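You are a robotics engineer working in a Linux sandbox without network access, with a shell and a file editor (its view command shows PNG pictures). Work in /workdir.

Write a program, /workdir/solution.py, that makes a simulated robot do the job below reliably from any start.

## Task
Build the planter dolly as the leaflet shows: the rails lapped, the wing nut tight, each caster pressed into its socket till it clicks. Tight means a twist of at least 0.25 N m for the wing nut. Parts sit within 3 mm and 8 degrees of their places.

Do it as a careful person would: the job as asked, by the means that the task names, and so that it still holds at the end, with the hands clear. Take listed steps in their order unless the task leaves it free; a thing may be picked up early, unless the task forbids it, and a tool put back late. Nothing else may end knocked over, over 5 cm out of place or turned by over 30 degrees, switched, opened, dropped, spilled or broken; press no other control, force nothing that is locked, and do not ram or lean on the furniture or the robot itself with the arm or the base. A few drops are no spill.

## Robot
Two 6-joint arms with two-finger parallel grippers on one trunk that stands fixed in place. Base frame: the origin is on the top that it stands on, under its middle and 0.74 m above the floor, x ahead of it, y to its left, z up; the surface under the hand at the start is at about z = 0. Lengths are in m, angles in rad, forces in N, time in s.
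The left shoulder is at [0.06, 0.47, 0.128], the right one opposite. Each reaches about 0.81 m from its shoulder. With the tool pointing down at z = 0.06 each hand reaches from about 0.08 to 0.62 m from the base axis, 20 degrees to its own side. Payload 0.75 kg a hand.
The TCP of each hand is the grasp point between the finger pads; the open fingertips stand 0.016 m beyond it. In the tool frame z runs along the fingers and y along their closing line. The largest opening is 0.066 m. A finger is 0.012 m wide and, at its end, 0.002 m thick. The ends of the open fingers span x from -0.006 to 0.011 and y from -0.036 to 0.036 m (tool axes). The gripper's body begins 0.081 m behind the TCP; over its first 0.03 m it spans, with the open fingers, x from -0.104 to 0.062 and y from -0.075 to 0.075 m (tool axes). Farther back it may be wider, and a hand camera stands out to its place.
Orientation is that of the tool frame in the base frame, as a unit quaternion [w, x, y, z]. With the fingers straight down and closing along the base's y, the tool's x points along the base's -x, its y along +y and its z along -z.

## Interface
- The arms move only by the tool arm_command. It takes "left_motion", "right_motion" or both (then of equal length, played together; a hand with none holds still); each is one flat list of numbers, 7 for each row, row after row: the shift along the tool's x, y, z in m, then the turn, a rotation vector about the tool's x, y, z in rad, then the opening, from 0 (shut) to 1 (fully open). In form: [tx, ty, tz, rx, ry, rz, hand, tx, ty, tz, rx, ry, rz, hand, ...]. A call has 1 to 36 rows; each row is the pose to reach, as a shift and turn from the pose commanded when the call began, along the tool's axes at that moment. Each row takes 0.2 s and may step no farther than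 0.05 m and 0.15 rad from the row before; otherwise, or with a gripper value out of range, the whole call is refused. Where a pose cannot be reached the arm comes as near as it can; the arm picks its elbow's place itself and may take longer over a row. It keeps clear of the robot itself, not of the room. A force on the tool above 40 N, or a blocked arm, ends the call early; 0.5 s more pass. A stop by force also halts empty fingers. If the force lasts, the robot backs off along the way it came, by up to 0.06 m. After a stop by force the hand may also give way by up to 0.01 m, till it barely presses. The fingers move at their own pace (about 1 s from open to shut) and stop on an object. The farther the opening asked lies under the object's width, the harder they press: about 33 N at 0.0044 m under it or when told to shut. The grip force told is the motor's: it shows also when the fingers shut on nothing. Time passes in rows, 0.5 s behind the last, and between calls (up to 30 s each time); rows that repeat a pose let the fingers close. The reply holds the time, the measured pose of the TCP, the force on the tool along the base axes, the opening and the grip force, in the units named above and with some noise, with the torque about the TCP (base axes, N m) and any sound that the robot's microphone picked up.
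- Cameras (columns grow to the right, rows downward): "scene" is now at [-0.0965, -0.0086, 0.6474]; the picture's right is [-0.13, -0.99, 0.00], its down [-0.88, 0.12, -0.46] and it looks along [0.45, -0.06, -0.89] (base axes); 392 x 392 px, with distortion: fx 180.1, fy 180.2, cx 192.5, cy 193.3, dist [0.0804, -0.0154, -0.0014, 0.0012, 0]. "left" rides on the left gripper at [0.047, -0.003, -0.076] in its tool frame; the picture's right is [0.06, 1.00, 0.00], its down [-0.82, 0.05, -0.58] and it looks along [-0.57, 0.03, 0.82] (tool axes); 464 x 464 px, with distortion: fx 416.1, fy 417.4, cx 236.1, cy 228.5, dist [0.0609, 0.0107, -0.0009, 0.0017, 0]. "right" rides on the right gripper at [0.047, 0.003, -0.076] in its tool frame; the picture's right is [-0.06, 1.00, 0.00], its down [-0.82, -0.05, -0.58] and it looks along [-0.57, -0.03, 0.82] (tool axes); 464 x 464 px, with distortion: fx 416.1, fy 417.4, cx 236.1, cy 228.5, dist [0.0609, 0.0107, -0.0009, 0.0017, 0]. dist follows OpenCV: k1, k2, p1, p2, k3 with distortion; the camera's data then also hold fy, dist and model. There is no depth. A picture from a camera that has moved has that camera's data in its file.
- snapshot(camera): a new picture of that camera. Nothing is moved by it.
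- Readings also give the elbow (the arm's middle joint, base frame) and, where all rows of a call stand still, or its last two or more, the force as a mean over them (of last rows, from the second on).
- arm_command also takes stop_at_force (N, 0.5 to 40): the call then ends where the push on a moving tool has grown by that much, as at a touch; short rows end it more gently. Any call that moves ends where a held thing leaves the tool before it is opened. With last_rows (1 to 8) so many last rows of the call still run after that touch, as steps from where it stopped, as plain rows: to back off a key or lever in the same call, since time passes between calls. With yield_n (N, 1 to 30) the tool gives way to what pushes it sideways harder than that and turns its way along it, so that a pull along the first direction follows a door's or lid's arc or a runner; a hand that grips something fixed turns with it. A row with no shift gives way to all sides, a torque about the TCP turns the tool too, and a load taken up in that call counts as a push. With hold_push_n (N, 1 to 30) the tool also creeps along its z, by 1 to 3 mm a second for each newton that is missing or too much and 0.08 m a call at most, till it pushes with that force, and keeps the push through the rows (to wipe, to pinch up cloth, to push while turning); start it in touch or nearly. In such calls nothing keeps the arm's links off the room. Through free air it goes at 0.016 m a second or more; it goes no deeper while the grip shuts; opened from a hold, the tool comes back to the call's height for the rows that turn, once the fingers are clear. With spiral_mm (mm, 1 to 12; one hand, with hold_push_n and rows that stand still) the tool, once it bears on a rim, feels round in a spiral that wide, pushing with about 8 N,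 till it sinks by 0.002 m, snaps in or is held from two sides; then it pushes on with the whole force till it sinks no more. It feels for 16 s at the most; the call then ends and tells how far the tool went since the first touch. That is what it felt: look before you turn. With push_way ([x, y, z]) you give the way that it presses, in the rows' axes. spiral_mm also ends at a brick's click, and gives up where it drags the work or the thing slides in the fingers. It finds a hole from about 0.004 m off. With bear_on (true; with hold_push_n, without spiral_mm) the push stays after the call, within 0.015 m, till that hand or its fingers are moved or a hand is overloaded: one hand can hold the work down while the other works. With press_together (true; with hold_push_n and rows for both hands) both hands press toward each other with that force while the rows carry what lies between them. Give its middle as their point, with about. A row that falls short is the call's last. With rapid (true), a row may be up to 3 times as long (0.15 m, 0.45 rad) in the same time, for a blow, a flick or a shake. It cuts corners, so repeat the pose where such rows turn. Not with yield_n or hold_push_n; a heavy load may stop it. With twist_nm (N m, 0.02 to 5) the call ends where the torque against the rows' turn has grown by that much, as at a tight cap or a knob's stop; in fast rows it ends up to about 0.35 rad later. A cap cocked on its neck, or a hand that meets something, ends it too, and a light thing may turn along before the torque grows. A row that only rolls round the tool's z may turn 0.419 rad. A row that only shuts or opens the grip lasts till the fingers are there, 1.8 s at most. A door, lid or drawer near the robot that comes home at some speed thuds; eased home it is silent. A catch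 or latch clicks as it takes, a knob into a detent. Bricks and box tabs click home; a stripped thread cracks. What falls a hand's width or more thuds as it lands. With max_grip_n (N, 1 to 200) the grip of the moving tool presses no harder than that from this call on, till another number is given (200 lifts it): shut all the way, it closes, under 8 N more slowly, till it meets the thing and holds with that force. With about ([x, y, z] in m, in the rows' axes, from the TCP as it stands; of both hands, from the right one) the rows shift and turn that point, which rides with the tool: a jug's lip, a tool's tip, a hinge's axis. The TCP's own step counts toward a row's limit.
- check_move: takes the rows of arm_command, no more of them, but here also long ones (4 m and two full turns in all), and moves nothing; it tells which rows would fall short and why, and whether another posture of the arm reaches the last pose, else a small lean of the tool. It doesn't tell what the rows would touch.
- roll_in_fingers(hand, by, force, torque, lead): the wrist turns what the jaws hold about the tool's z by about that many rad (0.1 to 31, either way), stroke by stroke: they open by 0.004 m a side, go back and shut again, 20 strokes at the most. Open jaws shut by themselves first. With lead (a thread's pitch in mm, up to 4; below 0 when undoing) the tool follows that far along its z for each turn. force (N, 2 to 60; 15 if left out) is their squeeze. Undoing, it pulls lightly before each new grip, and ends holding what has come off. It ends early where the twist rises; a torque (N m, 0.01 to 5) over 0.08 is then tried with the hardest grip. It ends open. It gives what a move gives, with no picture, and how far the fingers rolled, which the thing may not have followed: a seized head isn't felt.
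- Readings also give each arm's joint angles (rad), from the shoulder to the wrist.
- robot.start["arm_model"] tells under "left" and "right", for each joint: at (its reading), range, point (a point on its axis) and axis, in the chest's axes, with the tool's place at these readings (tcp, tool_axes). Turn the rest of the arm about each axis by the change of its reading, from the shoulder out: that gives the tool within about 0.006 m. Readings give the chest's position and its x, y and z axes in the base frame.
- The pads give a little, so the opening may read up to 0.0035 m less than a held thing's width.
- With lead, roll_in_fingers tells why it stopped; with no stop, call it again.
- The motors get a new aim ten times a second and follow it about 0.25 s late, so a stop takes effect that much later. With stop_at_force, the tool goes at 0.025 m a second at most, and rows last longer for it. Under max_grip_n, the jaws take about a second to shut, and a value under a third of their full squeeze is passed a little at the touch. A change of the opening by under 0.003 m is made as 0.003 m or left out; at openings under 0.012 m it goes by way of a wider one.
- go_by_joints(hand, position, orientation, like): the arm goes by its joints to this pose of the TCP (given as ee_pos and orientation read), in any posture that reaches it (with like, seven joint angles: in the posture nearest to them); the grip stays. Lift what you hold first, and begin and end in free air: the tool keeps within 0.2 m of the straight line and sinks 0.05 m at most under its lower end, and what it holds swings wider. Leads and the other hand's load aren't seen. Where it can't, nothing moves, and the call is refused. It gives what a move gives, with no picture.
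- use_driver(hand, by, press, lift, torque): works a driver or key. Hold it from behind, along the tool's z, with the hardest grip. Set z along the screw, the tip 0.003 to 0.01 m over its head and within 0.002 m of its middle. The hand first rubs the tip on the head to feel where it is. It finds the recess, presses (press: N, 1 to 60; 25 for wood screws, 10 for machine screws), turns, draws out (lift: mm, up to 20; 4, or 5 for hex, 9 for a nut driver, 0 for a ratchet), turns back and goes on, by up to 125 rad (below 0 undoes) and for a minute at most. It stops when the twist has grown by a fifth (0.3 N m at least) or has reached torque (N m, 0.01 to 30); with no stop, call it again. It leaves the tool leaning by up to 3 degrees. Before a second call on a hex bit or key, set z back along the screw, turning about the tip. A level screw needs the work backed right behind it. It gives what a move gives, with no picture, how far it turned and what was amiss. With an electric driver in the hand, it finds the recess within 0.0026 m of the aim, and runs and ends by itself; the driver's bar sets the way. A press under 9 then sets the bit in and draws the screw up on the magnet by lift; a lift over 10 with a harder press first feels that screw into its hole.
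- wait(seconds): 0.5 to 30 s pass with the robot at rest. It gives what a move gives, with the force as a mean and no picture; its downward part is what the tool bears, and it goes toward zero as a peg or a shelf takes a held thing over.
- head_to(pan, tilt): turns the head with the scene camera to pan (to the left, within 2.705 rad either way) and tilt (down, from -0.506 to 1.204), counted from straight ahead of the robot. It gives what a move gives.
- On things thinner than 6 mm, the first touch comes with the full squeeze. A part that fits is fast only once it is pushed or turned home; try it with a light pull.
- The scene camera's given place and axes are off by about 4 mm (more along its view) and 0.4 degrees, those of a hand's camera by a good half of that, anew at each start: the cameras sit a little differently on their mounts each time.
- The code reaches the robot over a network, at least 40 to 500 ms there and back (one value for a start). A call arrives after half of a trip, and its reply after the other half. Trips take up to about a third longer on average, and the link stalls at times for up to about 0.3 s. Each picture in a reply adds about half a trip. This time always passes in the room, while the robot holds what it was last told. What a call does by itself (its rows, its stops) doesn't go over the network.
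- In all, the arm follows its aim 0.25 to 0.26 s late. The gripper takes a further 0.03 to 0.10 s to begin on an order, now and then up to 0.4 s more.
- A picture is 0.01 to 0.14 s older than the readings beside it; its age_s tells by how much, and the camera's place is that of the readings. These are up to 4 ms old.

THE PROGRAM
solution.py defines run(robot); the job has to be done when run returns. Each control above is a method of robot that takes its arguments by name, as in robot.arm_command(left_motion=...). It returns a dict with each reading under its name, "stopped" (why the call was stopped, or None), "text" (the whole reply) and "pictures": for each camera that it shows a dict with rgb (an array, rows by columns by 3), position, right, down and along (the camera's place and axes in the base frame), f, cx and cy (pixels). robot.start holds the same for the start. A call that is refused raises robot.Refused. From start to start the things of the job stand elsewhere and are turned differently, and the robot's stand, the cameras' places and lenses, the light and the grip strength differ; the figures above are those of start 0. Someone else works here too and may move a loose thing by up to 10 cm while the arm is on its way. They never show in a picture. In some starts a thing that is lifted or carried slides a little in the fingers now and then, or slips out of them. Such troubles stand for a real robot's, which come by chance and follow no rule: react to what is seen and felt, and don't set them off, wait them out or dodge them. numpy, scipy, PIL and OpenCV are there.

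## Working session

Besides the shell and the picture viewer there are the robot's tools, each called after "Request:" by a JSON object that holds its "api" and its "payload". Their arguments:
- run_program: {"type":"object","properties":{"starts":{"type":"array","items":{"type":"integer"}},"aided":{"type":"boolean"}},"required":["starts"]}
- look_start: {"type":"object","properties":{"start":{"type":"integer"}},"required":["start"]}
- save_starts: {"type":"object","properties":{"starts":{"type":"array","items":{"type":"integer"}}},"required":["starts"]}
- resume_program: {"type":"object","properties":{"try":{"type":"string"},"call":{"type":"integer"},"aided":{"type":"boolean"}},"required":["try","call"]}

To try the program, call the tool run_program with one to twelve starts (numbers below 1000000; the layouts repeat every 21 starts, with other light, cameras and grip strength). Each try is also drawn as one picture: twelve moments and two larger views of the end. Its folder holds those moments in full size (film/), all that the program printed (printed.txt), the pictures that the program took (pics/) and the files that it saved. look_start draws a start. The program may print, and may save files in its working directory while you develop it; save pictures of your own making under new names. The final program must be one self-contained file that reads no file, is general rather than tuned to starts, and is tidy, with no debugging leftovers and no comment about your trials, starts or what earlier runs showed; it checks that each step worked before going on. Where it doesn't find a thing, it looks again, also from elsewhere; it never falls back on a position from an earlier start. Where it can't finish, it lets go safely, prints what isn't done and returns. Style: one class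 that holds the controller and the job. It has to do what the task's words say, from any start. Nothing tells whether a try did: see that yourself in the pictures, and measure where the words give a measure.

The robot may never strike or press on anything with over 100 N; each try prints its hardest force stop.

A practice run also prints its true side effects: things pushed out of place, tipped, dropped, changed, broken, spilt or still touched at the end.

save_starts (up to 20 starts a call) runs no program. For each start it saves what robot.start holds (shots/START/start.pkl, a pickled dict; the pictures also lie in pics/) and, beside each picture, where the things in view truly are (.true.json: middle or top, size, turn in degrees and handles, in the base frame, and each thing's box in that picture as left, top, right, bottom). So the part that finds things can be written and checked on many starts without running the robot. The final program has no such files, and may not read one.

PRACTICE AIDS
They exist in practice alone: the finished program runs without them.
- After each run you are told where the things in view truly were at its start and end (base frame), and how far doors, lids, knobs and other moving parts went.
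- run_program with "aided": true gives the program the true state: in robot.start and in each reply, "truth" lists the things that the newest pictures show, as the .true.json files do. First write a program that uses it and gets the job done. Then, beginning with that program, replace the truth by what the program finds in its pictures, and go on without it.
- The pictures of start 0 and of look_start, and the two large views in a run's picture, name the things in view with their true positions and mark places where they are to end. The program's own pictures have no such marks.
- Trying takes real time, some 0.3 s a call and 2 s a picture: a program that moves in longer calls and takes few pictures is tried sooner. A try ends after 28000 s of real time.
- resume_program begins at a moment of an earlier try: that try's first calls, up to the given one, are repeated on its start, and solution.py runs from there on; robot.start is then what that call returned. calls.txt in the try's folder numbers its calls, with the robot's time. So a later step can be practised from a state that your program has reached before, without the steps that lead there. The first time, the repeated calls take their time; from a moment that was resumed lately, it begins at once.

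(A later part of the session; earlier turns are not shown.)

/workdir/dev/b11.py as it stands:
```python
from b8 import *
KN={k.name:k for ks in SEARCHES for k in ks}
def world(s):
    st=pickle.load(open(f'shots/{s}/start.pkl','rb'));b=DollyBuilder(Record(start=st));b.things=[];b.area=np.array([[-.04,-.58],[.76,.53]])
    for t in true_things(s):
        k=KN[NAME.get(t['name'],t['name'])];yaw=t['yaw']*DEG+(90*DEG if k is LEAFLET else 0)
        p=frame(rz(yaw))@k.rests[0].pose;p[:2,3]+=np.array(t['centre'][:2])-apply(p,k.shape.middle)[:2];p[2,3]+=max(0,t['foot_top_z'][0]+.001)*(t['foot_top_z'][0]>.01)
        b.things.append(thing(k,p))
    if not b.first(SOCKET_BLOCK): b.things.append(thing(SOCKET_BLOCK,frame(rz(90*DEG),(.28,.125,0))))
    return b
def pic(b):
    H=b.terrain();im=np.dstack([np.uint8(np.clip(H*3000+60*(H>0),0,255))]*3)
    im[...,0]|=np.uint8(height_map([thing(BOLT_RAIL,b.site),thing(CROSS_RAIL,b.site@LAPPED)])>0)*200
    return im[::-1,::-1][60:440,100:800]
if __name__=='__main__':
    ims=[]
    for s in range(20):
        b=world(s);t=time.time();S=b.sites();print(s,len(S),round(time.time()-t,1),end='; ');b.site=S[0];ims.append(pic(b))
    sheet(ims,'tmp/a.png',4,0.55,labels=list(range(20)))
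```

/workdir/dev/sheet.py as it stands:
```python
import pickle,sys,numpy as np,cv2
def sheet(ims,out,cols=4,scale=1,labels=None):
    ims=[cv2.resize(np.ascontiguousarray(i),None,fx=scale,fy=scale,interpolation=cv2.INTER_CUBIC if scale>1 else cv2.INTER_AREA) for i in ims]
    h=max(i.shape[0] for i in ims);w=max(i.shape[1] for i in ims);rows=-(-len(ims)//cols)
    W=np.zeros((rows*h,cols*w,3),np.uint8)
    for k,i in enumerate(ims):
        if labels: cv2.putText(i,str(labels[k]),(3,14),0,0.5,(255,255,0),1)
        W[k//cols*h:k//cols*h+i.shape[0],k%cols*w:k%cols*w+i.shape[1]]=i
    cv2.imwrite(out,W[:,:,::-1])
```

```bash
cd /workdir; cat src/85*.py src/90*.py; cat dev/devrun.py dev/hook.py
```

```text
    # ------------------------------------------------------------ the wing nut

    def regrip_nut(self, hand, nut, home):
        """Opens the jaws, turns the wrist back, sees where nut and dolly are now, and takes the nut again."""
        arm = self.arms[hand]
        nut.pose = frame(rz(heading(self.tool(hand) @ arm.grip)), nut.pose[:3, 3])
        arm.held = None
        self.relax(hand)
        self.set_jaws(hand, NUT_SWING)
        sunk = (nut.pose @ arm.grasp.pose - self.tool(hand))[2, 3]
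        if sunk > 2 * MM:
            self.glide(hand, shifted(self.tool(hand), UP * sunk))
        starts = [(self.joints(hand, nut.pose @ grasp.pose, -0.03), grasp) for grasp in NUT_TURNING]
        starts = [(q, grasp) for q, grasp in starts if q is not None]
        if not starts:
            raise RuntimeError(f'the {hand} arm does not reach the wing nut')
        q, grasp = min(starts, key=lambda start: start[0][5])
        self.follow(hand, [q])
        view = self.look(hand)
        rails = thing(FRAME, self.first(BOLT_RAIL).pose)
        rails.built = True
        self.confirm(rails, view, nut.pose[:3, 3])
        seen = self.located(nut, view, (0.0003, 0.0003, 0.002, 0.001, 0.001, 0.2), turns=(0, 0.25, 0.5))
        if seen is not None:
            nut.pose = frame(rz(heading(seen)), (*nut.pose[:2, 3], max((seen[2, 3] + nut.pose[2, 3]) / 2, RAIL_TOP)))
        homeward = np.clip((home - nut.pose[:3, 3]) * [0.2, 0.2, 0], -0.7 * MM, 0.7 * MM)
        self.shut_on(hand, thing(NUT, shifted(nut.pose, homeward)), grasp, 1.3 * MM)

    def stroke(self, hand, nut, readings):
        """Turns the nut as far as the wrist goes, in short steps near the rail; True once the twist shows it tight.

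        The hand bears down meanwhile, so that the dolly does not turn along. The readings so far tell the
        wrist's own friction.
        """
        arm, twists = self.arms[hand], [0.0]
        while arm.q[5] < STROKE_END - 0.05 and self.tool(hand)[2, 3] - FINGERTIP > RAIL_TOP + 1.5 * MM:
            begun, biting = arm.q[5], twists[-1] > 0.13
            free_run = (nut.pose[2, 3] - RAIL_TOP - 1.3 * MM) / NUT_PITCH * 2 * math.pi
            self.bear(hand, 13 if biting else 7, min(0.07 if biting else max(free_run, 0.2), STROKE_END - begun))
            nut.pose[2, 3] = max(nut.pose[2, 3] - NUT_PITCH * (arm.q[5] - begun) / (2 * math.pi), RAIL_TOP)
            readings.append(self.reply[f'{hand}_moment'][2])
            twists.append(readings[-1] - np.clip(np.median(readings), 0.05, 0.25))
            self.note('stroke', arm.q[5], self.tool(hand)[:3, 3] * 1000, nut.pose[2, 3] * 1000, twists[-1], arm.width * 1000)
            if min(twists[-2:]) > NUT_TWIST or min(twists[-5:]) > 0.75 * NUT_TWIST:
                return True
        return False

    def tighten(self, nut):
        """Runs the nut down the bolt by half turns, and tightens it."""
        hand = next((hand for hand, arm in self.arms.items() if arm.held), None)
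        if hand is None:
            ways = self.stances([nut.pose], NUT_TURNING, self.rooms([nut]), True)
            if not ways:
                raise RuntimeError('there is no room to turn the wing nut')
            hand = ways[0].hand
            self.pick(nut, ways[0])
        home, readings = nut.pose[:3, 3].copy(), [0.08] * 9
        for _ in range(24):
            if self.stroke(hand, nut, readings):
                break
            self.regrip_nut(hand, nut, home)
        else:
            raise RuntimeError('the wing nut does not get tight')
        nut.pose = frame(rz(heading(self.tool(hand) @ self.arms[hand].grip)), nut.pose[:3, 3])
        self.relax(hand)
        self.let_go(hand)
        if nut.pose[2, 3] > RAIL_TOP + 2.5 * MM:
            raise RuntimeError('the wing nut is stuck above the rail')

    # ------------------------------------------------------------ the job

    def rails(self):
        """Both rails, where they are or are to be on the dolly."""
        bolt, cross = (self.first(of_kind) for of_kind in RAILS)
        bolt = bolt if bolt.built else thing(BOLT_RAIL, self.site)
        return [bolt, cross if cross.built else thing(CROSS_RAIL, bolt.pose @ LAPPED)]

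    def seats(self, of_kind):
        """The free places for parts of a kind, each with the part that it lies on."""
        rails = self.rails()
        if of_kind is CROSS_RAIL:
            return [(rails[0], pose) for pose in spun(rails[1].pose, 2)]
        if of_kind is NUT:
            return [(rails[0], pose) for pose in spun(shifted(rails[0].pose, UP * RAIL_TOP), 12)]
        places = [(rail, rail.pose @ frame(place=(x, 0, RAIL_TOP - SOCKET_NECK)))
                  for rail in rails for x in (-HOLE_SPAN, HOLE_SPAN)]
        if of_kind is CASTER:
            sockets = self.parts(SOCKET, True) or [thing(SOCKET, pose) for _, pose in places]
            places = [(socket, shifted(socket.pose, UP * SOCKET_HEIGHT)) for socket in sockets]
        return [(base, turned) for base, pose in places for turned in spun(pose)
                if all(apart(item.pose, pose)[0] > 0.05 for item in self.parts(of_kind, True))]

    def parts(self, of_kind, built):
        """The parts of a kind that are on the dolly, or are not; the nearest to it first."""
        parts = [item for item in self.things if item.kind is of_kind and item.built == built]
        return sorted(parts, key=lambda item: np.linalg.norm(middle_of(item) - self.site[:3, 3]))

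    def choose_site(self):
        rooms = self.rooms([item for item in self.things if item.kind.name in GRASPS])
        for self.site in self.sites():
            wanted = [(spun(rail.pose, 2), GRASPS[rail.kind.name]) for rail in self.rails()]
            wanted += [([pose], NUT_TURNING) for _, pose in self.seats(NUT)[:6]]
            wanted += [([pose], PRESSES[CASTER.name]) for _, pose in self.seats(CASTER)[::24]]
            if all(self.stances(poses, grasps, rooms, False) for poses, grasps in wanted):
                return
        raise RuntimeError('there is no room for the dolly')

    def clear_site(self, rail):
        """Moves aside the loose parts that lie where this rail is to go, or that the dolly would shut in."""
        kept = widened(height_map([rail]), SITE_MARGIN - 4 * MM)
        dolly = self.rails() + [thing(CASTER, pose) for _, pose in self.seats(CASTER)[::6]]
        for item in self.things:
            if item.kind.name not in GRASPS or item.built or item.kind is rail.kind:
                continue
            in_the_way = kept[cell_of(apply(item.pose, item.kind.shape.skin))].any()
            if not in_the_way and item.kind not in RAILS:
                before, after = (self.stances(same_looking(item), GRASPS[item.kind.name], self.rooms([item], added), True)
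                                 for added in ([], dolly if item.kind is CASTER else dolly[:2]))
                in_the_way = before and (not after or after[0].cost > before[0].cost + 3)
            if in_the_way:
                goals = [pose for _, pose in self.seats(item.kind)]
                pick, place, _ = self.plan(item, goals, aside=True)
                self.pick(item, pick)
                self.put_down(place.hand, place.pose)

    def lay_bolt_rail(self):
        rail = self.first(BOLT_RAIL)
        self.choose_site()
        self.clear_site(self.rails()[0])
        if apart(rail.pose, self.site)[0] > 2 * MM or abs(wrap(heading(rail.pose) - heading(self.site), math.pi)) > DEG:
            self.put_down(*self.fetch([rail], spun(self.site, 2)))
        rail.built = True

    def stand_up_nut(self, nut):
        """Sets the nut upright on a rail, where the fingers can take it from above."""
        spots = [rail.pose @ frame(place=(x, 0, RAIL_TOP)) for rail in self.rails() for x in (-0.07, 0.07)]
        rooms = self.rooms([nut])
        goals = [pose for spot in spots for pose in spun(spot, 12) if self.stances([pose], NUT_TURNING, rooms, True)]
        if not goals:
            raise RuntimeError('there is no room to stand the wing nut up')
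        self.put_down(*self.fetch([nut], goals))

    def mount(self, of_kind):
        """Takes a loose part of this kind and enters it into a free seat."""
        items = self.parts(of_kind, False)
        if not items:
            raise RuntimeError(f'a {of_kind.name} is missing')
        if of_kind is CROSS_RAIL:
            self.clear_site(self.rails()[1])
        if of_kind is NUT and items[0].pose[2, 2] < 0.9:
            self.stand_up_nut(items[0])
        seats = [(base, inverse(base.pose) @ pose, pose) for base, pose in self.seats(of_kind)]
        hand, goal = self.fetch(items, [pose for *_, pose in seats], NUT_TURNING if of_kind is NUT else None)
        base, seat, _ = next(entry for entry in seats if entry[2] is goal)
        item, self.clicked = self.arms[hand].held, False
        depth = self.insert(hand, base, base.pose @ seat)
        if of_kind is NUT:
            item.pose[2, 3] = BOLT_TOP - depth
        else:
            self.let_go(hand)

    def fasten(self, item):
        """Makes a part that sits on the dolly fast, and checks that it is home."""
        if item.kind is NUT:
            self.tighten(item)
            self.inspected(self.rails(), self.views_of(item.pose[:3, 3], 0.33, 0))
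        elif not (item.kind is CASTER and self.clicked) and not self.press(item):
            item.built = item.kind is CASTER
            raise RuntimeError(f'the {item.kind.name} is not home in its seat')
        item.done = True

    def advance(self):
        """Does the next step of the leaflet; False if there is none left."""
        if not self.first(BOLT_RAIL).built:
            self.lay_bolt_rail()
            return True
        for of_kind in STEPS:
            for item in self.parts(of_kind, True):
                if not item.done:
                    self.fasten(item)
                    return True
            if len(self.parts(of_kind, True)) < of_kind.count:
                self.mount(of_kind)
                return True
        return False

    def free_hands(self):
        """Puts down what a hand still holds, and lifts the hands clear."""
        for hand, arm in self.arms.items():
            if arm.held and not arm.held.built:
                rooms = self.rooms()
                layovers = itertools.islice(self.layovers(arm.held, self.site[:3, 3]), 80)
                ways = (way for poses in layovers for way in self.stances(poses, [arm.grasp], rooms, False, [hand]))
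                with suppress(RuntimeError, StopIteration):
                    self.put_down(hand, next(ways).pose)
            if self.tool(hand)[2, 3] < 0.15:
                self.let_go(hand, 0.1)

    def build(self):
        """The whole job. After a setback the table is surveyed anew, and the work goes on from what is there."""
        troubles, setbacks = (RuntimeError, self.robot.Refused), Counter()
        while max(setbacks.values(), default=0) < SETBACKS:
            try:
                self.survey()
                while self.advance():
                    pass
                break
            except troubles as trouble:
                print(f'Setback: {trouble}')
                setbacks[sum(item.done for item in self.things)] += 1
                with suppress(*troubles):
                    self.free_hands()
        for hand in HANDS:
            with suppress(*troubles):
                self.park(hand)
        counts = {k.name: k.count - sum(item.kind is k and item.done for item in self.things) for k in STEPS}
        undone = ', '.join(f'{count} x {name}' for name, count in counts.items() if count)
        print(f'Not fitted: {undone}' if undone else 'The dolly is built.')


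def run(robot):
    DollyBuilder(robot).build()
"""dev harness: checkpoints, overlays, logging"""
import sys,time,pickle,os,io,traceback
sys.path.insert(0,'/workdir/dev')
import hook
G=hook.load();globals().update(G)
np.set_printoptions(precision=2,suppress=True,linewidth=200)
def registry():
    R={}
    for n,v in G.items():
        if isinstance(v,Record) and hasattr(v,'shape'): R['k:'+v.name]=v
        if isinstance(v,list) and v and isinstance(v[0],Record) and hasattr(v[0],'spot'):
            for i,g in enumerate(v): R[f'{n}:{i}']=g
    for n,l in GRASPS.items():
        for i,g in enumerate(l): R[f'g:{n}:{i}']=g
    return R
REG=registry();IDS={id(v):k for k,v in REG.items() if k.startswith('k:')}
class P(pickle.Pickler):
    def persistent_id(s,o): return IDS.get(id(o))
class U(pickle.Unpickler):
    def persistent_load(s,k): return REG[k]
def dump(o,f): P(open(f,'wb')).dump(o)
def undump(f): return U(open(f,'rb')).load()
class Proxy:
    def __init__(s,robot,n=0): s.r=robot;s.n=n;s.start=robot.start;s.Refused=robot.Refused;s.log=open('replies.txt','w');s.truth=None
    def __getattr__(s,name):
        f=getattr(s.r,name)
        def call(**k):
            s.n+=1
            r=f(**k)
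            if r.get('truth'): s.truth=r['truth']
            opt={a:b for a,b in k.items() if 'motion' not in a}
            rows=[len(b)//7 for a,b in k.items() if 'motion' in a]
            if name!='snapshot': s.log.write(f'#{s.n} {name} {rows} {opt}\n{r.get("text")}\n');s.log.flush()
            return r
        return call
def fmt(x):
    if isinstance(x,np.ndarray) and x.shape==(6,): return '[%s mm %s deg]'%((x[:3]*1000).round(1),(x[3:]/DEG).round(1))
    if isinstance(x,float): return '%.3f'%x
    return str(x)
def overlay(view,pairs,scale=2):
    im=cv2.resize(view.rgb,None,fx=scale,fy=scale,interpolation=cv2.INTER_CUBIC)
    for model,pose,col in pairs:
        for p in edge_samples(model,pose,view,(),6).pixels: cv2.circle(im,tuple(int(round(v)) for v in (p+.5)*scale-.5),1,col,-1)
    return im
class Dev(DollyBuilder):
    def say(s,*a):
        line=' '.join([f'#{s.robot.n}',*[fmt(x) for x in a]]);open('detail.txt','a').write(line+'\n')
        if a[0] not in s.quiet: print(line,flush=True)
    quiet=('settle','feed','sighted','held','shut','down','stroke')
    def note(s,what,*a):
        if what in('sighted','held'):
            item,view,found,extra=a
            before=item.pose if what=='sighted' else view.tool@s.arms[view.hand].grip
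            d=np.r_[apply(found.pose,item.kind.shape.middle)-apply(before,item.kind.shape.middle),to_twist(found.pose@inverse(before))[3:]]
            s.say(what,item.kind.name,'score %.2f/%.2f seen %.0f'%(found.score,found.weakest,found.seen),extra,*([d] if what=='sighted' else []))
            name=f'v{s.robot.n:03d}_{what}'
            cv2.imwrite(name+'.jpg',overlay(view,[(item.kind.shape,before,(255,0,0)),(item.kind.shape,found.pose,(0,255,0))])[:,:,::-1])
            dump((hook.slim(view),item.kind,before,found.pose,[thing(o.kind,o.pose) for o in s.things if o is not item],s.arms[view.hand].width),name+'.pkl')
        else: s.say(what,*a)
    def ck(s,label=''):
        dump({k:v for k,v in vars(s).items() if k!='robot'},f'ck{s.robot.n}.pkl');s.say('CK',label,'t=%.0f'%s.reply['time_s'])
    def status(s,hand,label=''):
        r=s.reply;s.say(label,(s.tool(hand)[:3,3]*1000).round(1),'F',np.array(r[hand+'_contact_force']),'M',np.array(r[hand+'_moment']),'w %.1f'%(r[hand+'_width']*1000),r['stopped'] or '')
    def shot(s,hand,name=None):
        v=s.look(hand);cv2.imwrite(name or f'v{s.robot.n:03d}_shot.jpg',cv2.resize(v.rgb,None,fx=2,fy=2,interpolation=cv2.INTER_CUBIC)[:,:,::-1]);return v
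def begin(robot,ck=None):
    if ck is None: return Dev(Proxy(robot))
    b=Dev.__new__(Dev);vars(b).update(undump('/workdir/runs/'+ck));b.robot=Proxy(robot,int(ck.split('/ck')[1][:-4]));b.mishaps=Counter();[vars(a).setdefault('tints',[]) for a in b.arms.values()];vars(b).setdefault('clicked',False);return b
def full(robot,ck=None):
    b=begin(robot,ck);adv=lambda:DollyBuilder.advance(b);sur=lambda:DollyBuilder.survey(b)
    def advance():
        r=adv();b.ck();return r
    def survey():
        if ck and not b.robot.__dict__.get('once'): b.robot.once=1;return
        try: sur()
        finally: b.say('survey',[(i.kind.name[:3],(middle_of(i)*1000).round().astype(int).tolist()) for i in b.things])
        b.ck()
    Dev.advance=lambda s:advance();Dev.survey=lambda s:survey()
    b.quiet=Dev.quiet+('CK','press','survey','insert')
    b.build();b.say('END t=%.0f cpu=%.0f'%(b.reply['time_s'],time.process_time()))
    return b
def rearm(b,run):
    a=undump(f'/workdir/runs/{run}/arms.pkl')
    for h in HANDS:
        for k in('given_mount','mount','correction','base'): setattr(b.arms[h],k,getattr(a[h],k))
import glob,pickle,time,os
def load(extra=''):
    g={}
    src=''.join(open(f).read() for f in sorted(glob.glob('/workdir/src/*.py')))
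    open('/workdir/tmp/all.py','w').write(src)
    exec(compile(src,'/workdir/tmp/all.py','exec'),g);return g
def slim(v):
    from types import SimpleNamespace as R
    return R(**{k:x for k,x in vars(v).items() if k in('rgb','f','centre','pinhole','pose','free','hand','mount','q','tool')})
```

```bash
cd /workdir; cat dev/f3.py dev/b12.py dev/rp.py; ls dev; ls runs | tail -20
```

```text
from rp import *
b=state('037_start6/ck391.pkl')
it=b.parts(SOCKET,False)[0];seats=b.seats(SOCKET)
for start in (it.pose,shifted(SOCKET.rests[2].pose,(.15,-.014,0)),shifted(SOCKET.rests[3].pose,(.45,.3,0))):
  it.pose=start
  for k in range(5):
    t=time.time();p,q,d=b.plan(it,[s for _,s in seats]);print(k,p.hand,round(p.cost,1),round(q.cost,1),d,q.pose[:3,3],q.pose[:3,2],(q.pose@q.grasp.pose)[:3,2],(p.pose@p.grasp.pose)[:3,2],round(time.time()-t,1));it.pose=q.pose
    if d: break
from b11 import *
def fake(b):
    L=b.log=[]
    def pick(item,way):
        a=b.arms[way.hand];a.held=item;a.grasp=way.grasp;item.pose=way.pose;L.append('%s%s(%.0f)'%(item.kind.name[:3],way.hand[0].upper(),way.cost))
    def put(hand,goal): b.arms[hand].held.pose=goal;b.arms[hand].held=None;L.append('v ')
    def insert(hand,base,goal):
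        it=b.arms[hand].held;it.built=True;it.pose=goal;L.append('. ');return 0.004
    def let_go(hand,height=0): b.arms[hand].held=None
    def fasten(item):
        if item.kind is NUT:
            item.pose[2,3]=RAIL_TOP
            for a in b.arms.values(): a.held=None
        elif not b.stances([shifted(item.pose, UP * 16 * MM)], PRESSES[item.kind.name], b.rooms([item]), True): L.append('NOPRESS ')
        item.done=True
    b.pick=pick;b.put_down=put;b.insert=insert;b.let_go=let_go;b.fasten=fasten
if __name__=='__main__':
    ims=[]
    for s in map(int,sys.argv[1:]):
        b=world(s);fake(b);t=time.time()
        try:
            while b.advance(): pass
        except RuntimeError as e: b.log.append('FAIL '+str(e))
        print(s,round(time.time()-t),''.join(b.log),flush=True)
"""offline replay of a run's pictures"""
import sys,re,json,glob;sys.path.insert(0,'/workdir/dev')
from devrun import *
from sheet import sheet
def replies(run):
    R={};n=None
    for line in open(f'/workdir/runs/{run}/replies.txt'):
        m=re.match(r'#(\d+) ',line)
        if m: n=int(m[1]);R[n]={'stopped':None};continue
        k,_,v=line.partition(': ')
        try: R[n][k]=json.loads(v)
        except Exception: R[n][k]=v.strip()
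    return R
def picture(f):
    d=json.load(open(f));d['rgb']=cv2.imread(f[:-5]+'.png')[:,:,::-1].copy();return d
def views(b,run,lo,hi):
    R=replies(run);out=[]
    fs=sorted([f for f in glob.glob(f'/workdir/runs/{run}/pics/*.json') if '/000_' not in f],key=lambda f:int(f.split('/')[-1].split('_')[0]))
    ns=[int(l.split()[0]) for l in open(f'/workdir/runs/{run}/calls.txt') if 'snapshot' in l][-len(fs):]
    for n,f in zip(ns,fs):
        hand=f.split('/')[-1][:-5].split('_')[1]
        if lo<=n<=hi and hand in HANDS and n>0:
            b.read(R[max(k for k in R if k<n)]);b.robot=Record(n=n,snapshot=lambda camera:dict(pictures={hand:picture(f)}));v=b.look(hand);v.n=n;out.append(v)
    return out
def state(ck):
    b=Dev.__new__(Dev);vars(b).update(undump('/workdir/runs/'+ck));b.robot=Record(n=0);b.note=lambda *a:None;[vars(a).setdefault('tints',[]) for a in b.arms.values()];return b
def fresh(run):
    """calibrate anew from the run's first scan"""
    R=replies(run);st=dict(pictures={h:picture(f'/workdir/runs/{run}/pics/000_{h}.json') for h in HANDS})
    s=int(run.split('start')[1]);old=undump(sorted(glob.glob(f'/workdir/runs/{run}/ck*.pkl'),key=lambda f:int(f.split('ck')[-1][:-4]))[0])
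    b=Dev.__new__(Dev);vars(b).update(old);b.note=lambda *a:None;b.clicked=False
    for a in b.arms.values(): a.given_mount=a.mount=getattr(a,'given_mount',a.mount);a.correction=np.zeros(18);a.base=np.eye(4);a.tints=[]
    V=views(b,run,1,50)[:22];ok=b.calibrate(V);return b,V,old
__pycache__
an1.py
an10.py
an2.py
an3.py
an4.py
an5.py
an6.py
an7.py
an8.py
an9.py
b1.py
b10.py
b11.py
b12.py
b13.py
b2.py
b3.py
b4.py
b5.py
b6.py
b7.py
b8.py
b9.py
c1.py
c2.py
c3.py
c4.py
c5.py
c6.py
c7.py
c8.py
cad.py
d1.py
d2.py
d3.py
d4.py
d5.py
d6.py
d7.py
d8.py
d9.py
devrun.py
e1.py
e10.py
e11.py
e12.py
e13.py
e2.py
e3.py
e4.py
e5.py
e6.py
e7.py
e8.py
e9.py
ed.py
f1.py
f2.py
f3.py
f4.py
hook.py
kin.py
m.py
mot.py
pfit.py
plot.py
rp.py
rs.py
sb.py
sheet.py
truth.py
vis.py
029_start0
030_start0
031_start0
032_start0
033_start1
033_start2
034_start1
035_start2
035_start3
035_start4
035_start5
035_start6
035_start7
036_start5
037_start1
037_start2
037_start3
037_start4
037_start6
037_start7
```

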